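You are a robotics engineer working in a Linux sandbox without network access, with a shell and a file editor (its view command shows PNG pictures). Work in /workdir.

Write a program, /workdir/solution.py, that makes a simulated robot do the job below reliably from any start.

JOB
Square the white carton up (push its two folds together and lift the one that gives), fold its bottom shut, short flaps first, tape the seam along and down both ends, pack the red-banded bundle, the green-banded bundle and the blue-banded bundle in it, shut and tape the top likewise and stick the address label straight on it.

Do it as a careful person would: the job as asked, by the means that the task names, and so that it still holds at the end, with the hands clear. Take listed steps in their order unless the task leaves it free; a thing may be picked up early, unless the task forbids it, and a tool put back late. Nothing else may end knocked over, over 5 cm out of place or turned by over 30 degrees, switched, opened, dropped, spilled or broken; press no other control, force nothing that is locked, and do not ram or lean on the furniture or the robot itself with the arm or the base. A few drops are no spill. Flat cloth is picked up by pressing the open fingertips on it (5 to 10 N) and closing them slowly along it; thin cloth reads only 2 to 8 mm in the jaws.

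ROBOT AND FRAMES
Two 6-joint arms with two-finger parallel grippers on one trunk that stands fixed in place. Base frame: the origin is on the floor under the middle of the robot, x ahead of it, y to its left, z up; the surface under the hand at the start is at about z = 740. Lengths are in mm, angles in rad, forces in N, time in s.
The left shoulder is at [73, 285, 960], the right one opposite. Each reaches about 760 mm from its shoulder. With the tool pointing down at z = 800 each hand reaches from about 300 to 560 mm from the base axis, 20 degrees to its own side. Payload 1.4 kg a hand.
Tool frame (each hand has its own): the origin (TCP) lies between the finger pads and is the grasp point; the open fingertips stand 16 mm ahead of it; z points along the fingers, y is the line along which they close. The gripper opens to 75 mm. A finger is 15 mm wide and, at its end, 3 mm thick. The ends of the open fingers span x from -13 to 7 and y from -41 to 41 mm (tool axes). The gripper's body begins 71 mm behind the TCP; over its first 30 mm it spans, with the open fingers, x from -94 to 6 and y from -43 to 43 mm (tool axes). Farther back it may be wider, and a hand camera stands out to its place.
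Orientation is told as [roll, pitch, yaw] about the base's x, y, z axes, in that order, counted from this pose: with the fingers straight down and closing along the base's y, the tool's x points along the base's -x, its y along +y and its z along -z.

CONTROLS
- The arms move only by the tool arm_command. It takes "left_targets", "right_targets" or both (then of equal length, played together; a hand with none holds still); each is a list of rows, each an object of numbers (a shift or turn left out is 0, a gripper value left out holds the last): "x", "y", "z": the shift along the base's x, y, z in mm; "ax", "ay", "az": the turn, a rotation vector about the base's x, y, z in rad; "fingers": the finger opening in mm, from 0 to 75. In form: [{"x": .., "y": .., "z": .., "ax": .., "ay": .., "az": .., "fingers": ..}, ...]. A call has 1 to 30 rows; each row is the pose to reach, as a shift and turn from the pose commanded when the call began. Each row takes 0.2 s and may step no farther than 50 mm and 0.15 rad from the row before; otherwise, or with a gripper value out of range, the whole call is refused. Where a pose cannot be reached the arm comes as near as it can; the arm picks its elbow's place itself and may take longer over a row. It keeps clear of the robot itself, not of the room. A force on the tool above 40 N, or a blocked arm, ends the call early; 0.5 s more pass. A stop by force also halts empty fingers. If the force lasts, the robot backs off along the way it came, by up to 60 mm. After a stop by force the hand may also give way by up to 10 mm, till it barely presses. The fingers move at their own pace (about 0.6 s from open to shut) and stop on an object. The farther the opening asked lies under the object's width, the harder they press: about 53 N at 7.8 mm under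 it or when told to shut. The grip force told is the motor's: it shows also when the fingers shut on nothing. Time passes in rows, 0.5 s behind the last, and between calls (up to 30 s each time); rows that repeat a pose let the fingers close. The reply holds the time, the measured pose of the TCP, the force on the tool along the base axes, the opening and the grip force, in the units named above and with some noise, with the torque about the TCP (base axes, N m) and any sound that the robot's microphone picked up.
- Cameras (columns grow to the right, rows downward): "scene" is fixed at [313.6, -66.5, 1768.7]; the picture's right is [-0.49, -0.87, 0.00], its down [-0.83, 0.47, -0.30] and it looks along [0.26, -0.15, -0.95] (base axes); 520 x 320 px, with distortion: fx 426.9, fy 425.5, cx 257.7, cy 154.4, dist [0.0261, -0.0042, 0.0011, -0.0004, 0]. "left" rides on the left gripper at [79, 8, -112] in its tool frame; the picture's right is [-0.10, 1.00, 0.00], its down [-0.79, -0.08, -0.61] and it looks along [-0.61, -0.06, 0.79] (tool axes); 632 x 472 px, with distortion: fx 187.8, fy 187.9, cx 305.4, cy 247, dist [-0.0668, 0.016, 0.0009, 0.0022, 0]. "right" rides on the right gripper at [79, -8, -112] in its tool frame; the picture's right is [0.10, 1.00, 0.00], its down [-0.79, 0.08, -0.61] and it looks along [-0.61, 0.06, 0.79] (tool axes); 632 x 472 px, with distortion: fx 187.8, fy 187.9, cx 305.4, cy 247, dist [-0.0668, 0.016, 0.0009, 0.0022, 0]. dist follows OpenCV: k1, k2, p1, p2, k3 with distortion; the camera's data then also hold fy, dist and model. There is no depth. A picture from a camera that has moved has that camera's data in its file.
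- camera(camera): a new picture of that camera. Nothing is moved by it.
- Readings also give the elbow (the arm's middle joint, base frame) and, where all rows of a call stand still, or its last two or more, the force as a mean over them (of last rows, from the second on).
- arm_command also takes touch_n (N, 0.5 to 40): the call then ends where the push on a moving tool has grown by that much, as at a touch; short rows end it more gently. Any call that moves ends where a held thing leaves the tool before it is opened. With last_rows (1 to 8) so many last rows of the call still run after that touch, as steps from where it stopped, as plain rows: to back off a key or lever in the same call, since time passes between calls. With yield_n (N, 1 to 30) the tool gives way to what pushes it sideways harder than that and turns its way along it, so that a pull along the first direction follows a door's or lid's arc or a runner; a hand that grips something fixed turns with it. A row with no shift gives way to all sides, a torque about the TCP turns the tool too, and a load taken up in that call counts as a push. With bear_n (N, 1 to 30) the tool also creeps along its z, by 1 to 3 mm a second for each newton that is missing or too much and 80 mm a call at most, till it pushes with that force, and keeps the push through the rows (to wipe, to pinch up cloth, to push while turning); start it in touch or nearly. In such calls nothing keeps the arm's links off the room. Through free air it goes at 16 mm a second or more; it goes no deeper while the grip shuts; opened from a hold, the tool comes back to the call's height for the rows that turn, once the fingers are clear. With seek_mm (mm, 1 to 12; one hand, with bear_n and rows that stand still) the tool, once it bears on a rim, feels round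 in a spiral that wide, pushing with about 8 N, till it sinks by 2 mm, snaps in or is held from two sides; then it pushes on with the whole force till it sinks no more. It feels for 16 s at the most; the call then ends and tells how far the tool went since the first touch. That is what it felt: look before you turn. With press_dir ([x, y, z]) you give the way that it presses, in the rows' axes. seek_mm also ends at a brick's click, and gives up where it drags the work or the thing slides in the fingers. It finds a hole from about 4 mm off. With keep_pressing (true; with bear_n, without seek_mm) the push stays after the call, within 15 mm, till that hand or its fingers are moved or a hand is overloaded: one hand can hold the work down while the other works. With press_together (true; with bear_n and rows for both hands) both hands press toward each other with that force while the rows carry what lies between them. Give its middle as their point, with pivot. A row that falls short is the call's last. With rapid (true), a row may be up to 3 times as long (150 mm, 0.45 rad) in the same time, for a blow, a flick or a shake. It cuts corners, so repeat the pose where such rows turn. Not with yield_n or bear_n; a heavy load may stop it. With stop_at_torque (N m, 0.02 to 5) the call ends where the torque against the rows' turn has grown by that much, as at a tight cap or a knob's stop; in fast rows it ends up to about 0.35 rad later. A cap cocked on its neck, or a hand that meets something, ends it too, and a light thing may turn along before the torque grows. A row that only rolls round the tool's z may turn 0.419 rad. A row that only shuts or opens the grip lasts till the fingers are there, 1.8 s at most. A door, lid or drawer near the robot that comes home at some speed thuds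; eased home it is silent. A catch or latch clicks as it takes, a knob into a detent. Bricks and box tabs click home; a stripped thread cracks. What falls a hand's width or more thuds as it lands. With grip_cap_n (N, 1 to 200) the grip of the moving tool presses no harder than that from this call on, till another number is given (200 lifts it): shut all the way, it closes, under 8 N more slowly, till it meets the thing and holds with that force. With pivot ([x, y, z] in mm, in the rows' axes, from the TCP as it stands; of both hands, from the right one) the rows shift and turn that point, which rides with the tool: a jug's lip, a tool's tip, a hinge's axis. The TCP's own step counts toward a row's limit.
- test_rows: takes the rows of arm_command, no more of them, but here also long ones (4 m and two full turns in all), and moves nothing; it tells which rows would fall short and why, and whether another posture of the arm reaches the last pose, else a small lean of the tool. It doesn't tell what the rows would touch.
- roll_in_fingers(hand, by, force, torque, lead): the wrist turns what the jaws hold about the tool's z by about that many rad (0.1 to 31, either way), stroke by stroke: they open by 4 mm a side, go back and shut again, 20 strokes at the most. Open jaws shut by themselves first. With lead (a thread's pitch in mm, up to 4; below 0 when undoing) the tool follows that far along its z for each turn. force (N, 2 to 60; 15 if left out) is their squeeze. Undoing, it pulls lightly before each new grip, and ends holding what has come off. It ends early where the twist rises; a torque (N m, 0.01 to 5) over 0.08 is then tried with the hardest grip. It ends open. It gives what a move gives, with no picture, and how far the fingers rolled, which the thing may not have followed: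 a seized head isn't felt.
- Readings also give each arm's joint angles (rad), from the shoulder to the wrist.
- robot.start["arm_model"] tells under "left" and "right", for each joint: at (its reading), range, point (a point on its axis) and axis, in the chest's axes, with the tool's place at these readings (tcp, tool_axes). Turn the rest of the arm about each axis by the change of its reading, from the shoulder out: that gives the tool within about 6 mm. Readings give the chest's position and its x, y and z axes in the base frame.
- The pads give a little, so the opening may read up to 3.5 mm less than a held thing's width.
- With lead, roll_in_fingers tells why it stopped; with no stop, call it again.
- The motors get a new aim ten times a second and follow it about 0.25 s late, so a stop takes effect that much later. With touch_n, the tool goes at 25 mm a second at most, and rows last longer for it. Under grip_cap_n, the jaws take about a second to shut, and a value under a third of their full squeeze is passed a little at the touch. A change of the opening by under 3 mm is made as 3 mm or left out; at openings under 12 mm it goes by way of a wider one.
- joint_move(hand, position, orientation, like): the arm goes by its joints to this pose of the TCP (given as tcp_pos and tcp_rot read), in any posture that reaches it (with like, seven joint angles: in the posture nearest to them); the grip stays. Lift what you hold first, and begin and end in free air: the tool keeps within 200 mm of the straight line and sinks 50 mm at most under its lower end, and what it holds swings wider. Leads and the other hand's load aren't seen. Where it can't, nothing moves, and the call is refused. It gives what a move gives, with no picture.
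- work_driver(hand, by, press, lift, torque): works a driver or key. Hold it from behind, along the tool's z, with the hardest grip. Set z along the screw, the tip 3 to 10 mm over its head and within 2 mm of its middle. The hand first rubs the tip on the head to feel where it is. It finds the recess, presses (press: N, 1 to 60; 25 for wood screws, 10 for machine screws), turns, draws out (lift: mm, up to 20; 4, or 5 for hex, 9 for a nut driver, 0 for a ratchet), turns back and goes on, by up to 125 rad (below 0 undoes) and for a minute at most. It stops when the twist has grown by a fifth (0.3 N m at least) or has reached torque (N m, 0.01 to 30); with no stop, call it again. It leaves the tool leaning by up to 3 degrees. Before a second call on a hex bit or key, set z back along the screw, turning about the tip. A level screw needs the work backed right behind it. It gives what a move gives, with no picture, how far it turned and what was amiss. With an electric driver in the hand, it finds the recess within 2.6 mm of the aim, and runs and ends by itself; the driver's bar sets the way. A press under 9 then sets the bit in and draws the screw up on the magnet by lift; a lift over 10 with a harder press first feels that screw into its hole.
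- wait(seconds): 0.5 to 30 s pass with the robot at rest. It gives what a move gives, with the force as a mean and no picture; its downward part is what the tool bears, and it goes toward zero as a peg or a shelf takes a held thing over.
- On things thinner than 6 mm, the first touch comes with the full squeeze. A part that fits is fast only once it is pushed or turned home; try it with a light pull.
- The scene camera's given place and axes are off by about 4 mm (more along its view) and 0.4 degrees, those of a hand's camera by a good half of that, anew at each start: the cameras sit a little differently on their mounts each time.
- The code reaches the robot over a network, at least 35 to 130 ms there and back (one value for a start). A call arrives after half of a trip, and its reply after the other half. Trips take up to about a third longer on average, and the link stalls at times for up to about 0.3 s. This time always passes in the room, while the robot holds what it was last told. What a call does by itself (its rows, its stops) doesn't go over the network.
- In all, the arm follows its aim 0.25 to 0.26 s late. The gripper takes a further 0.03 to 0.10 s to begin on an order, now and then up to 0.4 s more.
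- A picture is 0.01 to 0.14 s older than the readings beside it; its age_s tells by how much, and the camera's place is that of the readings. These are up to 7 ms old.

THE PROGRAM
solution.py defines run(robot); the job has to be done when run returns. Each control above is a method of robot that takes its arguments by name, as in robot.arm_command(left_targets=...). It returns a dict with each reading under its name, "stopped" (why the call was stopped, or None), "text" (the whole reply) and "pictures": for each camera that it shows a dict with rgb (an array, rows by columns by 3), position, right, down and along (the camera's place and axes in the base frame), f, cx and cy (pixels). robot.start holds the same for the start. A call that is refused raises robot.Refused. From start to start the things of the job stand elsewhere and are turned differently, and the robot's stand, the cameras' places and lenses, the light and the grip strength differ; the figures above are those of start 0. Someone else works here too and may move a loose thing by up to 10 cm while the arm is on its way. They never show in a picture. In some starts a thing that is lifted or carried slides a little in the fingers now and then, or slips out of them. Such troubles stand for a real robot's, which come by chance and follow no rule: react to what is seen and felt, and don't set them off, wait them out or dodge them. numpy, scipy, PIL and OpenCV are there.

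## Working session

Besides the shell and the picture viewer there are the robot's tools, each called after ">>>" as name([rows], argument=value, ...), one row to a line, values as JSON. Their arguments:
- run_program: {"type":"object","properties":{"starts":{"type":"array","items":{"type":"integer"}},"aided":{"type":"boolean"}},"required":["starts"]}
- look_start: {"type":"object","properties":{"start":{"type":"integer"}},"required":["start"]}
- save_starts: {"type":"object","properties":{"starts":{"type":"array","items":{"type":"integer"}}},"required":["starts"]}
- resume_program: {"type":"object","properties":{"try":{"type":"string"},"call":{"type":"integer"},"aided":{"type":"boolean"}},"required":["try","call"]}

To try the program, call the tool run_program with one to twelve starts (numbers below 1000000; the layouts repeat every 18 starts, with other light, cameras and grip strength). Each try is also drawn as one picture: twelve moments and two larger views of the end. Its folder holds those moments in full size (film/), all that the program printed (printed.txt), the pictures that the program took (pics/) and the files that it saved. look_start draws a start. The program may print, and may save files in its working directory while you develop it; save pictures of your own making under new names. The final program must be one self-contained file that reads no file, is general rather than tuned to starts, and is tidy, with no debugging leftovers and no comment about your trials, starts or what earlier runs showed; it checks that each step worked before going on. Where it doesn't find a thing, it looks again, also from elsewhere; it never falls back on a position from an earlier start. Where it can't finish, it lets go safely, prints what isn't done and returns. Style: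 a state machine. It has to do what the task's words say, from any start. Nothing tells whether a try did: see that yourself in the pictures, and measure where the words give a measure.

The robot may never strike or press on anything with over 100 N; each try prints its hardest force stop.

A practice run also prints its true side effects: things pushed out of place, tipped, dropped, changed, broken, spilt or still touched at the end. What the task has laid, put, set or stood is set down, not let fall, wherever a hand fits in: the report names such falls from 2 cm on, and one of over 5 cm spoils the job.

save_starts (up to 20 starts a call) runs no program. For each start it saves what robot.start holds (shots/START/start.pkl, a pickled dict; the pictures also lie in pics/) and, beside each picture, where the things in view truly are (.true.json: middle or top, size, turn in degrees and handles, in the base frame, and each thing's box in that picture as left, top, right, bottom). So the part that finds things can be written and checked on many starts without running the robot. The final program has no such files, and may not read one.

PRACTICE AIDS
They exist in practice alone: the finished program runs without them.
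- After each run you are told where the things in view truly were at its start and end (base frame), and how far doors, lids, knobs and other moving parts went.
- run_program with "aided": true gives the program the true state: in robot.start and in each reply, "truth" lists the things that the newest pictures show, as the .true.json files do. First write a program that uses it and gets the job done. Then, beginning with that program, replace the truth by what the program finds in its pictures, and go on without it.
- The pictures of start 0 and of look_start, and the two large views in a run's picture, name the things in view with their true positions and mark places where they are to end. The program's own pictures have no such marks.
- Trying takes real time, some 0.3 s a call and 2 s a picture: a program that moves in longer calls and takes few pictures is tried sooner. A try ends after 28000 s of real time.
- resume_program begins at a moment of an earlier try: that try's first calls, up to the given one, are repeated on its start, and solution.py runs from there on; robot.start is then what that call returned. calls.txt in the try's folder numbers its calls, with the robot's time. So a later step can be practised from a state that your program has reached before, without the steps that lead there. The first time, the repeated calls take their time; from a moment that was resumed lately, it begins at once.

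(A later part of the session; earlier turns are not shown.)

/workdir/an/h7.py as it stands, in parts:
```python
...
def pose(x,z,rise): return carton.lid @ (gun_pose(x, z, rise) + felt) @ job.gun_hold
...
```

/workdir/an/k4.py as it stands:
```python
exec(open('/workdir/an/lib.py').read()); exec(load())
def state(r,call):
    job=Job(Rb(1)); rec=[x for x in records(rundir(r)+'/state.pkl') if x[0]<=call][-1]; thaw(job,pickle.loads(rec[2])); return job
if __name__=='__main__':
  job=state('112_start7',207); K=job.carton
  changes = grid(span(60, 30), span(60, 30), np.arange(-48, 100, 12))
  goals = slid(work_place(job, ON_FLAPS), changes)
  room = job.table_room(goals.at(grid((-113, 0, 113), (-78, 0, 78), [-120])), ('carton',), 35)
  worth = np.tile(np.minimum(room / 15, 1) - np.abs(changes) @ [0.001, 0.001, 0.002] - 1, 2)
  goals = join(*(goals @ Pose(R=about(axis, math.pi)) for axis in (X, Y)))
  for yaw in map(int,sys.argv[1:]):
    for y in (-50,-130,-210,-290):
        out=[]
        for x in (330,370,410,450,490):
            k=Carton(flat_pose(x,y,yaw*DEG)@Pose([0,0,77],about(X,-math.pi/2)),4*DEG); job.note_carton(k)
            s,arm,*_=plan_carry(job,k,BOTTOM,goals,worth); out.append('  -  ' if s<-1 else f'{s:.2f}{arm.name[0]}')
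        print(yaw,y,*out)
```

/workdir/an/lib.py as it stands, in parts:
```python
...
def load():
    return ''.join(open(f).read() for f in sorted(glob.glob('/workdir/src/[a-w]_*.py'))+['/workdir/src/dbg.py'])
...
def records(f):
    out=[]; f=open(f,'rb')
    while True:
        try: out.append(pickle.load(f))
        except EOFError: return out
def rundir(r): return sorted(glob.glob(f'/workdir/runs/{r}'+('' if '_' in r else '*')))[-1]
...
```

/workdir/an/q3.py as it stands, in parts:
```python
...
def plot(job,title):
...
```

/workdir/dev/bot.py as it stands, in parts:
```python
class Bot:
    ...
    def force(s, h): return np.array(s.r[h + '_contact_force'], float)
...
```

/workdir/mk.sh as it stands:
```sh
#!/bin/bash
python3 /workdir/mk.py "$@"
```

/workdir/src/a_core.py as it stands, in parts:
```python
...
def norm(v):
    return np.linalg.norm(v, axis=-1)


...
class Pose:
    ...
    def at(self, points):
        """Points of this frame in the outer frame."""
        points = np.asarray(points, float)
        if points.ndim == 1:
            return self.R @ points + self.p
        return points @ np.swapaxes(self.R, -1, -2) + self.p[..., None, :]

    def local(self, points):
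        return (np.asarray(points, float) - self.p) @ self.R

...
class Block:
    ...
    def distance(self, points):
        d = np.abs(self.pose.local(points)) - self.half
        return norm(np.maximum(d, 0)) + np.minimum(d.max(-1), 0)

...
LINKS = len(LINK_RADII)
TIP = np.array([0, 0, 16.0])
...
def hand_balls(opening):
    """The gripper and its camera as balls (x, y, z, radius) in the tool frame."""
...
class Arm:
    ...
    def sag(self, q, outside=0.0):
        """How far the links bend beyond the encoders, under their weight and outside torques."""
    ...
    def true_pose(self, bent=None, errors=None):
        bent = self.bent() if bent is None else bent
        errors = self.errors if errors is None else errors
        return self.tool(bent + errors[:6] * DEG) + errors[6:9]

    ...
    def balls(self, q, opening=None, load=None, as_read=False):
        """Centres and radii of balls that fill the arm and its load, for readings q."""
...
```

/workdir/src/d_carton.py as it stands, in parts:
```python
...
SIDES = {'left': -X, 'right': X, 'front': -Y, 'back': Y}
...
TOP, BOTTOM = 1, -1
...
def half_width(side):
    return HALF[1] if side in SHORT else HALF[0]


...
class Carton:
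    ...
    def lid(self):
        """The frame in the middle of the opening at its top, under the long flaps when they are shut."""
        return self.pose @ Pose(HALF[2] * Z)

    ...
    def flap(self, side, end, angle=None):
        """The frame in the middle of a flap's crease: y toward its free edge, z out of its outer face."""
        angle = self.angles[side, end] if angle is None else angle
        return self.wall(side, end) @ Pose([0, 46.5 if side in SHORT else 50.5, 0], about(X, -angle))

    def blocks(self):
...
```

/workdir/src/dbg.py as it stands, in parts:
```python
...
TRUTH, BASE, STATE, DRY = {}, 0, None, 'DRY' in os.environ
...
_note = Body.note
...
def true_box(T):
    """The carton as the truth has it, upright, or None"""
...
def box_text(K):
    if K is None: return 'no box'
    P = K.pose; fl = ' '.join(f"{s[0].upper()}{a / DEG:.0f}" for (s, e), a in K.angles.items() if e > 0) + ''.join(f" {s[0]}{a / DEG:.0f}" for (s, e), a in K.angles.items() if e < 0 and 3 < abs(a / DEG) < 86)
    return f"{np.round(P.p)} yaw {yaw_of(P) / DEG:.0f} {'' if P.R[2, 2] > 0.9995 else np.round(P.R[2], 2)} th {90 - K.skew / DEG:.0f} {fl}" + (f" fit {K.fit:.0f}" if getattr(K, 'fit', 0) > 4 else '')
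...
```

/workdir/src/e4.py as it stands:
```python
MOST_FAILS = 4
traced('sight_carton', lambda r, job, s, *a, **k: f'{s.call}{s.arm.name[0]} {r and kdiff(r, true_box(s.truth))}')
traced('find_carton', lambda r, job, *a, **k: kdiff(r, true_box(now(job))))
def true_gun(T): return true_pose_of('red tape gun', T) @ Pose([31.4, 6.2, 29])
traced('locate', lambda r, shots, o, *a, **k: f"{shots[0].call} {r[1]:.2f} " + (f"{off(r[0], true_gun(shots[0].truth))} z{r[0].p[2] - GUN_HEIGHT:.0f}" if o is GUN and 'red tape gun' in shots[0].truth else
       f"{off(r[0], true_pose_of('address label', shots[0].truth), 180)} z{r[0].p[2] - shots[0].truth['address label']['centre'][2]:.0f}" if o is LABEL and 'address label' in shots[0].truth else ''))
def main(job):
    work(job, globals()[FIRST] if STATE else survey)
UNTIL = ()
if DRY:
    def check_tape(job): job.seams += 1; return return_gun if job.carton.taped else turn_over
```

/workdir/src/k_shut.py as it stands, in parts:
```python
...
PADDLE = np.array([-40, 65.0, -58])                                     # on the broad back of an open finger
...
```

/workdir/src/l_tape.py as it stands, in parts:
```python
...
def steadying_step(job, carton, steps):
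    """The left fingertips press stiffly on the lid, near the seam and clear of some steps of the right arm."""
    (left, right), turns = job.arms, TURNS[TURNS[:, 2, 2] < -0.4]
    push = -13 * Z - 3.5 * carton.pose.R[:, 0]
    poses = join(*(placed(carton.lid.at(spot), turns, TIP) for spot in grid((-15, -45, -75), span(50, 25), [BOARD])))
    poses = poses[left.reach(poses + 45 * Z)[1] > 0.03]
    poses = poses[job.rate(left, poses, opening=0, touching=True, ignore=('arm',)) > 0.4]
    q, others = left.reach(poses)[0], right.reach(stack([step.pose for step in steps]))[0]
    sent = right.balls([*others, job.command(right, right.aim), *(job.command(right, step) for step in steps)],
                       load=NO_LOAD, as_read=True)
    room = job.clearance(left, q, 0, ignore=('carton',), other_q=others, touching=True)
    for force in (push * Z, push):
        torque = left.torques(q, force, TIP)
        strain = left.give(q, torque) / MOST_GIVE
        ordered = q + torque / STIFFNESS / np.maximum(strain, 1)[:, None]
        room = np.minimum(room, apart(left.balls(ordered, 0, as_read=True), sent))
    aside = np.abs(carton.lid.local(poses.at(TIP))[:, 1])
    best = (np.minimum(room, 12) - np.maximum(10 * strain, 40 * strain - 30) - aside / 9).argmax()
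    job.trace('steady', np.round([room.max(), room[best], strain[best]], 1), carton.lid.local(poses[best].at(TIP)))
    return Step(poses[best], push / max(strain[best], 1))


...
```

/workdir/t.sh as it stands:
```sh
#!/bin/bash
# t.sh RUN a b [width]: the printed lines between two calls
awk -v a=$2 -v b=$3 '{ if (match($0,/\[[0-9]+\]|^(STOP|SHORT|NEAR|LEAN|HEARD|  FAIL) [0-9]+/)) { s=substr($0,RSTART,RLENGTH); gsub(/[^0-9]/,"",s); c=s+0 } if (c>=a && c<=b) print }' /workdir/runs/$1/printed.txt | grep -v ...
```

```bash
cd /workdir && cat > an/s1.py <<'EOF'
exec(open('/workdir/an/n7.py').read())
def seq(r,a,b):
    L=records(rundir(r)+'/log.pkl'); job=state(r,a); TRUTH.clear()
    for k in range(a,b+1):
        _note(job,L[k]); T={t['name']:t for t in L[k].get('truth') or []}; TRUTH.update(T); K=true_box(T)
        if K is None: continue
        R=job.right; c,rad=R.balls(R.q+R.sag(R.q),0); B=K.blocks()['carton front flap 1']; d=B.distance(c)-rad; i=d.argmin()
        Lf=job.left; c2,r2=Lf.balls(Lf.q+Lf.sag(Lf.q),75); dd=norm(c[:,None]-c2[None])-rad[:,None]-r2[None]
        Q=R.true_pose(R.q+R.sag(R.q)); P=Lf.true_pose(Lf.q+Lf.sag(Lf.q))
        print(k,box_text(K),'| pad',np.round(K.lid.local(P.at(PADDLE))),'| tip',np.round(K.lid.local(Q.at(TIP))),np.round(Q.R[:,2]@K.pose.R,2),'flap',round(d.min()),i,np.round(K.lid.local(c[i])),'hands',round(dd.min()),np.round(-R.force@K.pose.R))
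for a in sys.argv[1:]:
    r,x,y=a.split(':'); print(r); seq(r,int(x),int(y))
EOF
sed -i 's/strain = left.give(q, torque) \/ MOST_GIVE/strain = left.strain(q, force, TIP)/' src/l_tape.py; ./mk.sh e4.py; for r in 135 138 139 142 141 136; do grep -n "fold_long" runs/118_start$r/printed.txt | head -3 | tr '\n' ' '; echo; done; python3 an/s1.py 118_start135:570:586 118_start138:564:579
```

```text
117:[264] -> fold_long t=0 real=639 274:[564] -> fold_long t=0 real=1371 281:  FAIL 587 Stopped a move was cut short: stopped in row 2 (left hand): the arm was blocked (hand on something outside); the commanded pose is now the measured one at: fold_long:2211 < bear:2126 < follow:505 
126:[269] -> fold_long t=0 real=667 272:[557] -> fold_long t=0 real=1378 278:  FAIL 579 Failed a flap does not give at: fold_long:2211 < bear:2133 
133:[284] -> fold_long t=0 real=732 335:[655] -> fold_long t=0 real=1658 
136:[294] -> fold_long t=0 real=845 297:[600] -> fold_long t=0 real=1623 
123:[272] -> fold_long t=0 real=704 281:[558] -> fold_long t=0 real=1462 
124:[269] -> fold_long t=0 real=719 281:[568] -> fold_long t=0 real=1502 332:[678] -> fold_long t=0 real=1797 
118_start135
570 [ 497. -150.  797.] yaw -84 [-0.   -0.06  1.  ] th 92 L51 R51 F0 B-2 | pad [-465. -148.  347.] | tip [-69.  34.  55.] [-0.69  0.2  -0.7 ] flap 55 51 [33. -2. 90.] hands 340 [-2.  2. -8.]
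571 [ 500. -150.  800.] yaw -84 [-0.   -0.1   0.99] th 92 L51 R57 F0 B-2 | pad [-465. -169.  336.] | tip [-73.  36.  49.] [-0.68  0.26 -0.68] flap 48 52 [  5. -13. 102.] hands 337 [ -2.   2. -13.]
572 [ 498. -160.  793.] yaw -79  th 92 L99 R90 F0 B-1 | pad [-483.  -81.  360.] | tip [-89.  34.  -7.] [-0.67  0.15 -0.73] flap 49 52 [-14.  -7.  56.] hands 345 [ 0. -1. -7.]
573 [ 498. -160.  793.] yaw -79  th 92 L98 R90 F0 B-1 | pad [-107.  -74.  105.] | tip [-89.  33.  -7.] [-0.67  0.15 -0.72] flap 49 52 [-14.  -7.  56.] hands 24 [ 0. -3. -7.]
574 [ 498. -160.  793.] yaw -79  th 92 L98 R90 F0 B-1 | pad [-107.  -74.  105.] | tip [-89.  33.  -7.] [-0.67  0.15 -0.72] flap 49 52 [-14.  -7.  56.] hands 24 [ 0. -3. -7.]
575 [ 498. -160.  793.] yaw -79  th 92 L98 R90 F0 B-1 | pad [-92. -80. 104.] | tip [-89.  34.  -7.] [-0.67  0.15 -0.73] flap 49 52 [-14.  -7.  57.] hands 21 [ 1. -2. -7.]
576 [ 498. -160.  793.] yaw -79  th 92 L99 R90 F1 B-1 | pad [-95. -79.  72.] | tip [-89.  34.  -7.] [-0.67  0.15 -0.73] flap 48 52 [-14.  -7.  57.] hands 35 [ 0. -3. -7.]
577 [ 498. -160.  793.] yaw -79  th 92 L99 R90 F1 B-1 | pad [-94. -80.  71.] | tip [-89.  33.  -7.] [-0.67  0.15 -0.72] flap 48 52 [-14.  -7.  57.] hands 36 [-1. -3. -7.]
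578 [ 498. -160.  793.] yaw -79  th 92 L98 R90 F10 B-1 | pad [-95. -67.  68.] | tip [-89.  33.  -7.] [-0.67  0.15 -0.72] flap 36 56 [59.  9. 88.] hands 25 [ 0. -3. -7.]
579 [ 498. -160.  792.] yaw -79  th 92 L98 R90 F23 B-1 | pad [-95. -51.  63.] | tip [-89.  34.  -7.] [-0.67  0.15 -0.73] flap 22 52 [-14.  -7.  57.] hands 12 [ 2. -2. -7.]
580 [ 498. -160.  792.] yaw -79  th 92 L98 R90 F40 B-1 | pad [-95. -32.  51.] | tip [-89.  33.  -6.] [-0.67  0.15 -0.73] flap -1 52 [-14.  -7.  57.] hands -8 [ 1. -3. -6.]
581 [ 498. -160.  792.] yaw -79  th 92 L104 R91 F44 B-1 | pad [-92. -24.  48.] | tip [-88.  34.  -9.] [-0.67  0.14 -0.73] flap -4 52 [-15.  -7.  55.] hands -10 [ 1. -4. -4.]
582 [ 507. -174.  794.] yaw -84  th 92 L88 R78 F25 B-2 | pad [-93. -34.  62.] | tip [-12.  29. 106.] [-0.71  0.1  -0.69] flap 47 50 [115.  -0. 119.] hands 73 [-1. -3.  0.]
583 [ 507. -174.  792.] yaw -84  th 92 L88 R79 F27 B-2 | pad [-93. -31.  60.] | tip [-14.  29. 107.] [-0.7  0.1 -0.7] flap 48 50 [112.  -0. 122.] hands 71 [0. 1. 0.]
584 [ 507. -174.  792.] yaw -84  th 92 L88 R74 F18 B-2 | pad [-88. -29.  71.] | tip [-15.  29. 107.] [-0.7   0.1  -0.71] flap 52 50 [111.   0. 122.] hands 62 [ 0.  1. -0.]
585 [ 508. -174.  792.] yaw -84  th 92 L88 R74 F18 B-2 | pad [-88. -30.  73.] | tip [-15.  28. 107.] [-0.7   0.1  -0.71] flap 52 50 [111.  -0. 122.] hands 61 [ 1. -0.  0.]
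586 [ 508. -174.  792.] yaw -84  th 92 L88 R74 F18 B-2 | pad [-88. -30.  73.] | tip [-15.  28. 107.] [-0.7   0.1  -0.71] flap 52 50 [111.  -0. 122.] hands 61 [ 1. -1. -1.]
118_start138
564 [ 505. -159.  793.] yaw -80  th 87 L80 R87 F0 B-1 | pad [-482.  -92.  362.] | tip [-78.  34.   8.] [-0.67  0.14 -0.73] flap 50 52 [-3. -6. 72.] hands 351 [ 0. -1. -4.]
565 [ 505. -159.  793.] yaw -80  th 87 L89 R94 F0 B-1 | pad [-481.  -94.  363.] | tip [-78.  31.  -3.] [-0.67  0.14 -0.73] flap 47 52 [-3. -9. 61.] hands 353 [-1. -2. -9.]
566 [ 505. -159.  792.] yaw -80  th 87 L90 R94 F0 B-1 | pad [-91. -76. 108.] | tip [-79.  31.  -3.] [-0.67  0.14 -0.73] flap 47 52 [-4. -9. 61.] hands 19 [ 0. -1. -8.]
567 [ 505. -159.  792.] yaw -80  th 87 L90 R94 F0 B-1 | pad [-91. -76. 108.] | tip [-79.  31.  -3.] [-0.67  0.14 -0.73] flap 47 52 [-4. -9. 61.] hands 19 [ 0. -1. -8.]
568 [ 505. -159.  792.] yaw -80  th 87 L90 R94 F0 B-1 | pad [-83. -81. 106.] | tip [-79.  31.  -3.] [-0.67  0.14 -0.73] flap 47 52 [-4. -9. 60.] hands 20 [-0. -1. -8.]
569 [ 505. -159.  792.] yaw -80  th 87 L90 R94 F0 B-1 | pad [-84. -82. 103.] | tip [-79.  31.  -3.] [-0.67  0.14 -0.73] flap 47 52 [-4. -9. 60.] hands 22 [-1. -1. -8.]
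570 [ 505. -159.  792.] yaw -80  th 87 L90 R94 F1 B-1 | pad [-87. -83.  71.] | tip [-79.  31.  -3.] [-0.67  0.14 -0.73] flap 47 52 [-4. -9. 60.] hands 36 [ 0. -2. -8.]
571 [ 505. -159.  792.] yaw -80  th 87 L90 R94 F1 B-1 | pad [-87. -83.  70.] | tip [-79.  31.  -4.] [-0.67  0.14 -0.73] flap 46 52 [-5. -8. 60.] hands 36 [ 0. -1. -8.]
572 [ 505. -159.  792.] yaw -80  th 87 L91 R94 F11 B-1 | pad [-89. -69.  67.] | tip [-79.  31.  -4.] [-0.67  0.14 -0.73] flap 35 52 [-4. -8. 60.] hands 26 [-1. -1. -8.]
573 [ 505. -159.  792.] yaw -80  th 87 L91 R94 F26 B-1 | pad [-89. -50.  61.] | tip [-79.  31.  -4.] [-0.67  0.14 -0.73] flap 15 52 [-4. -8. 60.] hands 7 [ 0.  0. -8.]
574 [ 505. -159.  792.] yaw -80  th 87 L91 R95 F38 B-1 | pad [-88. -36.  53.] | tip [-79.  31.  -4.] [-0.67  0.14 -0.73] flap 0 52 [-5. -8. 60.] hands -6 [ 1. -2. -7.]
575 [ 505. -159.  792.] yaw -80  th 87 L97 R97 F41 B-1 | pad [-83. -27.  50.] | tip [-79.  31.  -7.] [-0.67  0.13 -0.73] flap -3 52 [-5. -8. 57.] hands -9 [ 1. -3. -5.]
576 [ 511. -167.  794.] yaw -81  th 87 L78 R88 F26 B-1 | pad [-80. -31.  62.] | tip [  6.  33. 108.] [-0.69  0.13 -0.71] flap 52 50 [131.  -1. 123.] hands 74 [2. 5. 2.]
577 [ 511. -168.  792.] yaw -81  th 87 L79 R88 F27 B-1 | pad [-80. -28.  59.] | tip [  3.  33. 110.] [-0.68  0.13 -0.72] flap 52 46 [112.  14. 106.] hands 74 [2. 4. 1.]
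578 [ 511. -168.  792.] yaw -81  th 87 L80 R88 F29 B-1 | pad [-80. -27.  58.] | tip [  3.  33. 110.] [-0.68  0.13 -0.72] flap 51 46 [112.  14. 106.] hands 74 [1. 3. 0.]
579 [ 511. -168.  792.] yaw -81  th 87 L80 R88 F30 B-1 | pad [-80. -26.  58.] | tip [  3.  33. 110.] [-0.68  0.13 -0.72] flap 50 46 [112.  15. 106.] hands 74 [1. 3. 2.]
```

```bash
cd /workdir && cat > an/s2.py <<'EOF'
exec(open('/workdir/an/n7.py').read())
import matplotlib; matplotlib.use('Agg'); import matplotlib.pyplot as plt
fig,ax=plt.subplots(2,3,figsize=(15,9))
for row,(r,k) in enumerate((('118_start135',581),('118_start138',575))):
    L=records(rundir(r)+'/log.pkl'); job=state(r,k); TRUTH.clear()
    for j in range(k-12,k+1):
        _note(job,L[j]); T={t['name']:t for t in L[j].get('truth') or []}; TRUTH.update(T)
    K=true_box(T); R,Lf=job.right,job.left
    c,rad=R.balls(R.q+R.sag(R.q),0); c2,r2=Lf.balls(Lf.q+Lf.sag(Lf.q),75); dd=norm(c[:,None]-c2[None])-rad[:,None]-r2[None]
    c,c2=K.lid.local(c),K.lid.local(c2)
    for n in np.argsort(dd,axis=None)[:4]:
        i,j=np.unravel_index(n,dd.shape); print(round(dd[i,j]),'right',hand_balls(0)[i-LINKS],np.round(c[i]),'left',hand_balls(75)[j-LINKS],np.round(c2[j]))
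    for a,(u,v) in zip(ax[row],((0,1),(0,2),(1,2))):
        for cc,rr,col in ((c,rad,'r'),(c2,r2,'b')):
            for p,q in zip(cc,rr): a.add_patch(plt.Circle((p[u],p[v]),q,fill=False,color=col,lw=.5))
        for s in SIDES:
            w=half_width(s)-2.4; P=K.lid.local(K.flap(s,TOP).at(np.array([[-w,0,0],[w,0,0],[w,77,0],[-w,77,0],[-w,0,0.]]))); a.plot(P[:,u],P[:,v],'k')
        a.set_xlim(-220,180); a.set_ylim((-150,150) if v==1 else (-40,260)); a.set_aspect(1)
plt.tight_layout(); plt.savefig('v/a.png',dpi=70)
EOF
python3 an/s2.py
```

```text
Traceback (most recent call last):
  File "/workdir/an/s2.py", line 2, in <module>
    import matplotlib; matplotlib.use('Agg'); import matplotlib.pyplot as plt
    ^^^^^^^^^^^^^^^^^
ModuleNotFoundError: No module named 'matplotlib'
```

View /workdir/v/a.png

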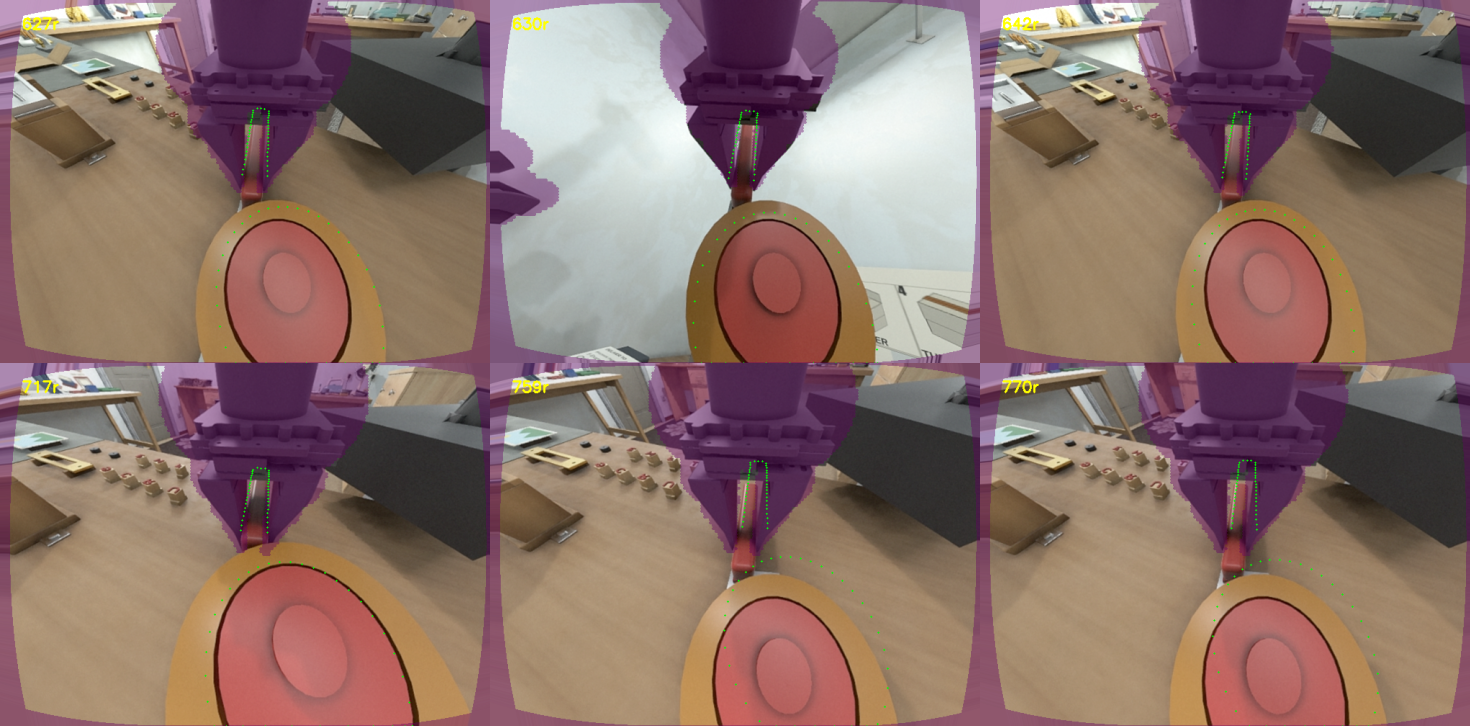

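```bash
cd /workdir && cat > an/s2.py <<'EOF'
exec(open('/workdir/an/n7.py').read())
def views(K,sets):
    ims=[]
    for u,v in ((0,1),(0,2),(1,2)):
        im=np.full((420,520,3),255,np.uint8); f=lambda p:(int(280+1.3*p[u]),int((210 if v==1 else 370)-1.3*p[v]))
        for cc,rr,col in sets:
            for p,q in zip(cc,rr): cv2.circle(im,f(p),int(1.3*q),col,1)
        for s in SIDES:
            w=half_width(s)-2.4; P=K.lid.local(K.flap(s,TOP).at(np.array([[-w,0,0],[w,0,0],[w,77,0],[-w,77,0],[-w,0,0.]]))); cv2.polylines(im,[np.array([f(p) for p in P])],False,(0,0,0),2)
        ims.append(im)
    return np.hstack(ims)
rows=[]
for row,(r,k) in enumerate((('118_start135',581),('118_start138',575))):
    L=records(rundir(r)+'/log.pkl'); job=state(r,k); TRUTH.clear()
    for j in range(k-12,k+1):
        _note(job,L[j]); T={t['name']:t for t in L[j].get('truth') or []}; TRUTH.update(T)
    K=true_box(T); R,Lf=job.right,job.left
    c,rad=R.balls(R.q+R.sag(R.q),0); c2,r2=Lf.balls(Lf.q+Lf.sag(Lf.q),75); dd=norm(c[:,None]-c2[None])-rad[:,None]-r2[None]
    c,c2=K.lid.local(c),K.lid.local(c2)
    for n in np.argsort(dd,axis=None)[:4]:
        i,j=np.unravel_index(n,dd.shape); print(round(dd[i,j]),'right',hand_balls(0)[i-LINKS],np.round(c[i]),'left',hand_balls(75)[j-LINKS],np.round(c2[j]))
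    rows.append(views(K,((c,rad,(0,0,255)),(c2,r2,(255,0,0)))))
cv2.imwrite('v/a.png',np.vstack(rows))
EOF
python3 an/s2.py
```

```text
-10 right [  82.   -9. -120.   24.] [-58.   6. 145.] left [-80.  -51.5 -58.   14. ] [-74.   1. 167.]
-3 right [  82.    9. -120.   24.] [-57.  23. 147.] left [-80.  -51.5 -58.   14. ] [-74.   1. 167.]
1 right [  82.   -9. -120.   24.] [-58.   6. 145.] left [-55.  -51.5 -58.   14. ] [-75. -24. 164.]
4 right [  82.   -9. -120.   24.] [-58.   6. 145.] left [-77. -26. -86.  19.] [-105.    2.  146.]
-9 right [  82.   -9. -120.   24.] [-49.   4. 147.] left [-80.  -51.5 -58.   14. ] [-64.  -4. 170.]
-1 right [  82.    9. -120.   24.] [-48.  21. 148.] left [-80.  -51.5 -58.   14. ] [-64.  -4. 170.]
3 right [  82.   -9. -120.   24.] [-49.   4. 147.] left [-55.  -51.5 -58.   14. ] [-66. -28. 167.]
4 right [  82.   -9. -120.   24.] [-49.   4. 147.] left [-77. -26. -86.  19.] [-96.  -2. 148.]
```

View /workdir/v/a.png

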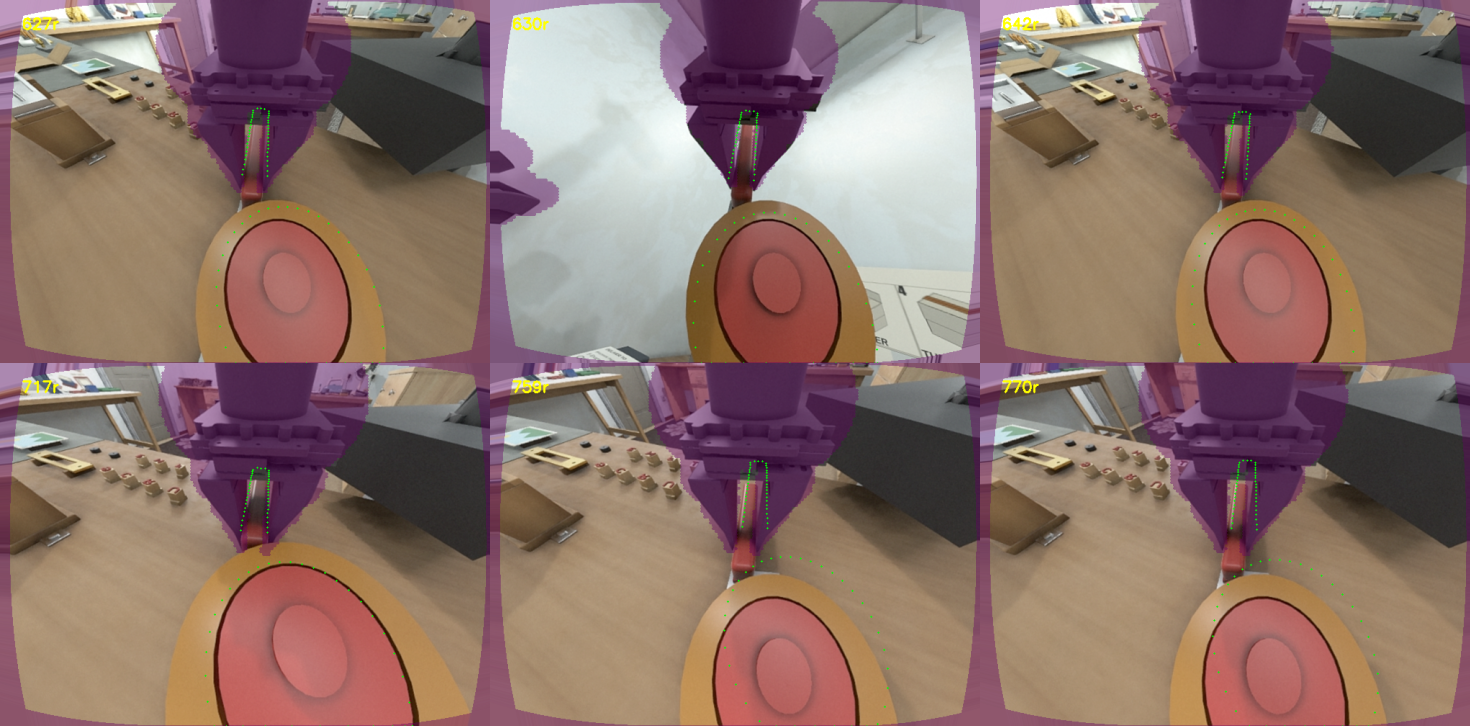

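```bash
cd /workdir && cat an/n7.py; cat an/q3.py; python3 - <<'EOF'
import pickle
for r,ks in (('118_start135',(610,614)),('118_start130',(633,642)),('118_start142',(618,))):
    f=open(f'runs/{r}/log.pkl','rb'); L=[]
    while True:
        try: L.append(pickle.load(f))
        except EOFError: break
    for k in ks:
        print(r,k,[l for l in L[k]['text'].split('\n') if 'leant' in l], L[k]['right_tcp_pos'], L[k]['right_elbow'], L[k]['right_joint angles'])
EOF
./t.sh 118_start130 615 660 200
```

```text
__name__='x'; exec(open('/workdir/an/k4.py').read())
def first_states(tag,pat='11[24]*'):
    out={}
    for d in sorted(glob.glob('/workdir/runs/'+pat)):
        if not os.path.exists(d+'/state.pkl'): continue
        R=[x for x in records(d+'/state.pkl') if x[1]==tag]
        if R: out[int(d.split('start')[1])%18]=(os.path.basename(d),R[0][2])
    return dict(sorted(out.items()))
def job_of(s):
    job=Job(Rb(1)); TRUTH.clear(); thaw(job,pickle.loads(s)); job.visits=Counter(); return job
if sys.argv[0].endswith('n7.py'):
  rows, slants = grid((0, -20, 20, -32, 32), span(70, 10)), grid((0, -10, 10, -20, 20), (0, -11, 11, -22, 22))
  for n,(r,s) in first_states('shelve').items():
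    job=job_of(s); out=[]
    for c,P in job.bundles.items():
        others={k:job.things.pop(k) for k in list(job.things) if k.startswith('bundle') and c not in k}
        best=max(((bundle_worth(job,a,c,P),a) for a in job.arms),key=lambda o:o[0].max()); W,a=best; i,j=np.unravel_index(W.argmax(),W.shape)
        job.things|=others
        if W.max()<0.5: out.append(f"{c[0]}({P.p[0]:.0f},{P.p[1]:.0f},{(yaw_of(P)/DEG+90)%180-90:.0f}) wall{job.things['wall'].distance(P.at(FOOT)).min():.0f} {a.name[0]} {W.max():.2f} cost{GRIP_COSTS[i,j]:.2f} {rows[i%len(rows)]}{slants[j]}")
    print(n,r,*out)
exec(open('/workdir/an/n7.py').read())
# top view of the work-place constraints
def plot(job,title):
    im=np.full((520,520,3),255,np.uint8); px=lambda p:(int((200-p[1])*0.65),int((850-p[0])*0.65))
    def poly(P,c,w=1): cv2.polylines(im,[np.array([px(p) for p in P])],True,c,w)
    poly(job.table.at(np.array([[0,0,0],[900,0,0],[900,900,0],[0,900,0]])),(120,120,120))
    for n,t in job.things.items():
        if n.startswith('carton'): continue
        pts=t.pose.at(grid((-1,1),(-1,1),(-1,1))*t.half)[:,:2]; h=cv2.convexHull(pts.astype(np.float32))[:,0]
        poly(h,(0,0,255) if 'gun' in n else (200,0,0))
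    poly([(163,-432),(163,432),(0,432),(0,-432)],(0,0,0))
    out=[]
    for h,c in ((ON_FLAPS,(0,160,0)),(ON_BOTTOM,(200,0,200))):
        W=work_place(job,h); s=work_scores(job,stack([W]))[0]; out.append(f'{W.p[0]:.0f},{W.p[1]:.0f},{yaw_of(W)/DEG:.0f}:{s:.2f}')
        poly(W.at(np.array([[-113,-78,0],[113,-78,0],[113,78,0],[-113,78,0]])),c,2)
    cv2.putText(im,title+' '+' '.join(out),(4,16),0,0.5,(0,0,0),1); print(title,*out); return im
if __name__=='x' and sys.argv[0].endswith('q3.py'):
  ims=[]
  for n,(r,s) in first_states('place_flat','11[2467]*').items():
    job=job_of(s); ims.append(plot(job,str(n)))
  sheet(ims,6,0.62)
118_start135 610 ['the right forearm leant on something, up to 5 N'] [524.8, -108.9, 845.3] [288.0, -277.0, 1121.1] [0.101, 0.915, 0.0, 1.339, 0.756, 0.846, 1.623]
118_start135 614 ['the right forearm leant on something, up to 4 N'] [524.8, -108.9, 845.3] [288.0, -277.0, 1121.1] [0.101, 0.915, 0.0, 1.339, 0.756, 0.846, 1.623]
118_start130 633 ['the right forearm leant on something, up to 6 N'] [533.7, -113.6, 854.7] [317.0, -277.0, 1074.1] [0.087, 1.126, 0.0, 0.894, 1.169, 0.827, 1.358]
118_start130 642 ['the right forearm leant on something, up to 8 N'] [538.7, -115.9, 853.0] [318.1, -279.1, 1073.1] [0.082, 1.129, 0.0, 0.892, 1.152, 0.831, 1.391]
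118_start142 618 ['the right forearm leant on something, up to 6 N'] [508.6, -119.1, 854.4] [286.1, -282.8, 1124.0] [0.073, 0.901, 0.0, 1.351, 0.843, 0.796, 1.511]
 [616] down | [ 517. -188. 795.] yaw -75 th 88 L54 R52 F-2 B-1 | l-3,-2,1 r1,1,-0
 [618] let go | [ 517. -188. 793.] yaw -76 th 88 L54 R52 F-1 B-1 | l3,2,5 r1,2,-0
[618] -> line_up t=1213 real=1558
 find_carton (-1 -4 0 y-0.1 s-2 -1 2 1 5)
 [623] line up 0.37 0.47 [ 520. -188. 793.48] -76 | [ 517. -188. 793.] yaw -76 th 88 L54 R52 F-1 B-1 | l2,1,-4 r-0,1,1
[623] -> fold_short t=0 real=1572
[623] -> fold_long t=0 real=1572
LEAN 633 right up to 6 N forearm 
 [633] 3 0.0 | [ 526. -194. 793.] yaw -73 th 88 L92 R94 F-1 B-1 | l2,1,-4 r4,-1,-12
LEAN 634 right up to 5 N forearm 
LEAN 636 right up to 5 N forearm 
LEAN 637 right up to 5 N forearm 
LEAN 638 right up to 5 N forearm 
LEAN 639 right up to 5 N forearm 
LEAN 640 right up to 5 N forearm 
 [640] 3 0.0 | [ 526. -194. 793.] yaw -73 th 88 L91 R93 F24 B-2 | l-2,0,-0 r5,-1,-12
LEAN 641 right up to 6 N forearm 
LEAN 642 right up to 8 N forearm 
 [642] 5 -0.0 | [ 529. -196. 793.] yaw -73 th 88 L95 R94 F41 B-2 | l2,-6,9 r8,1,-13
LEAN 643 right up to 9 N forearm 
 [647] 3 -1.0 | [ 533. -200. 792.] yaw -72 th 88 L90 R90 F90 B-1 | l-7,0,-3 r-2,-2,-6
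```

```bash
cd /workdir && cat > an/s3.py <<'EOF'
exec(open('/workdir/an/n7.py').read())
print(os.getcwd())
def one(r,k):
    L=records(rundir(r)+'/log.pkl'); job=state(r,k); TRUTH.clear()
    for j in range(k-12,k+1):
        _note(job,L[j]); T={t['name']:t for t in L[j].get('truth') or []}; TRUTH.update(T)
    K=true_box(T); R=job.right
    c,rad=R.balls(R.q+R.sag(R.q),0); c,rad=c[:LINKS],rad[:LINKS]
    D={n:b.distance(c)-rad for n,b in (K.blocks()|{n:t for n,t in job.things.items() if not n.startswith('carton')}).items()}
    n=min(D,key=lambda n:D[n].min()); i=D[n].argmin()
    print(r,k,box_text(K),n,round(D[n].min()),i,np.round(K.lid.local(c[i])),np.round(R.q,2),'leant' in L[k]['text'])
for r,ks in (('135',(573,580,610,614)),('130',(633,640,642)),('142',(618,)),('138',(566,)),('141',(568,572)),('136',(580,)),('139',(666,))):
    for k in ks: one('118_start'+r,k)
EOF
python3 an/s3.py; python3 an/q3.py
```

```text
/tmp/dry
118_start135 573 [ 498. -160.  793.] yaw -79  th 92 L98 R90 F0 B-1 carton back flap 1 -3 10 [ 68.  77. 108.] [0.17 0.89 1.38 0.66 0.83 1.7 ] False
118_start135 580 [ 498. -160.  792.] yaw -79  th 92 L98 R90 F40 B-1 carton back flap 1 -3 10 [ 68.  77. 108.] [0.17 0.89 1.38 0.66 0.83 1.7 ] False
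118_start135 610 [ 508. -174.  793.] yaw -84  th 92 L104 R106 F18 B-1 carton back flap 1 -12 10 [85. 76. 99.] [0.1  0.92 1.34 0.76 0.85 1.62] True
118_start135 614 [ 507. -174.  793.] yaw -84  th 92 L104 R106 F20 B-1 carton back flap 1 -12 10 [85. 76. 99.] [0.1  0.92 1.34 0.76 0.85 1.62] True
118_start130 633 [ 526. -194.  793.] yaw -73  th 88 L92 R94 F-1 B-1 carton back flap 1 -15 10 [83. 85. 95.] [0.09 1.13 0.89 1.17 0.83 1.36] True
118_start130 640 [ 526. -194.  793.] yaw -73  th 88 L91 R93 F24 B-2 carton back flap 1 -14 10 [84. 85. 96.] [0.09 1.13 0.89 1.17 0.83 1.36] True
118_start130 642 [ 529. -196.  793.] yaw -73  th 88 L95 R94 F41 B-2 carton back flap 1 -15 10 [83. 85. 96.] [0.08 1.13 0.89 1.15 0.83 1.39] True
118_start142 618 [ 492. -201.  792.] yaw -77  th 88 L98 R89 F42 B-1 carton back flap 1 -11 10 [ 75.  80. 100.] [0.07 0.9  1.35 0.85 0.8  1.51] True
118_start138 566 [ 505. -159.  792.] yaw -80  th 87 L90 R94 F0 B-1 carton back flap 1 1 10 [ 78.  76. 112.] [0.16 0.92 1.3  0.74 0.84 1.63] False
118_start141 568 [ 464. -235.  793.] yaw -87  th 90 L95 R96 F-0 B-2 carton back flap 1 -5 10 [ 73.  73. 106.] [-0.01  0.72  1.68  0.59  0.84  1.56] False
118_start141 572 [ 463. -235.  793.] yaw -87  th 90 L95 R96 F1 B-1 carton back flap 1 -5 10 [ 74.  74. 106.] [-0.01  0.72  1.68  0.59  0.84  1.56] False
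118_start136 580 [ 444. -189.  792.] yaw -93  th 87 L87 R93 F1 B0 carton back flap 1 7 10 [ 57.  75. 118.] [0.11 0.63 1.83 0.4  0.86 1.79] False
118_start139 666 [ 384. -231.  793.] yaw -100  th 91 L94 R96 F-0 B1 carton back flap 1 7 10 [ 62.  68. 117.] [-0.    0.4   2.24  0.17  0.89  1.77] False
0 478,-152,-84:0.77 520,-164,-80:0.71
1 478,-128,-84:1.00 506,-140,-80:0.95
2 408,-164,-96:0.71 492,-164,-84:0.71
3 380,-224,-100:0.11 450,-224,-88:0.11
4 380,-224,-100:0.11 520,-188,-76:0.47
5 436,-140,-92:0.95 422,-176,-96:0.59
6 380,-224,-100:0.11 408,-224,-96:0.11
7 464,-128,-88:1.00 492,-152,-84:0.83
8 380,-212,-100:0.23 408,-224,-96:0.11
9 478,-128,-84:1.00 492,-152,-84:0.83
10 394,-164,-96:0.71 436,-176,-92:0.59
11 478,-128,-84:1.00 492,-140,-84:0.95
13 380,-224,-100:0.11 380,-224,-100:0.00
14 380,-224,-100:0.11 408,-224,-96:0.11
15 380,-224,-100:0.11 450,-224,-88:0.11
16 380,-224,-100:0.11 520,-176,-76:0.56
17 492,-152,-84:0.65 506,-164,-80:0.71
```

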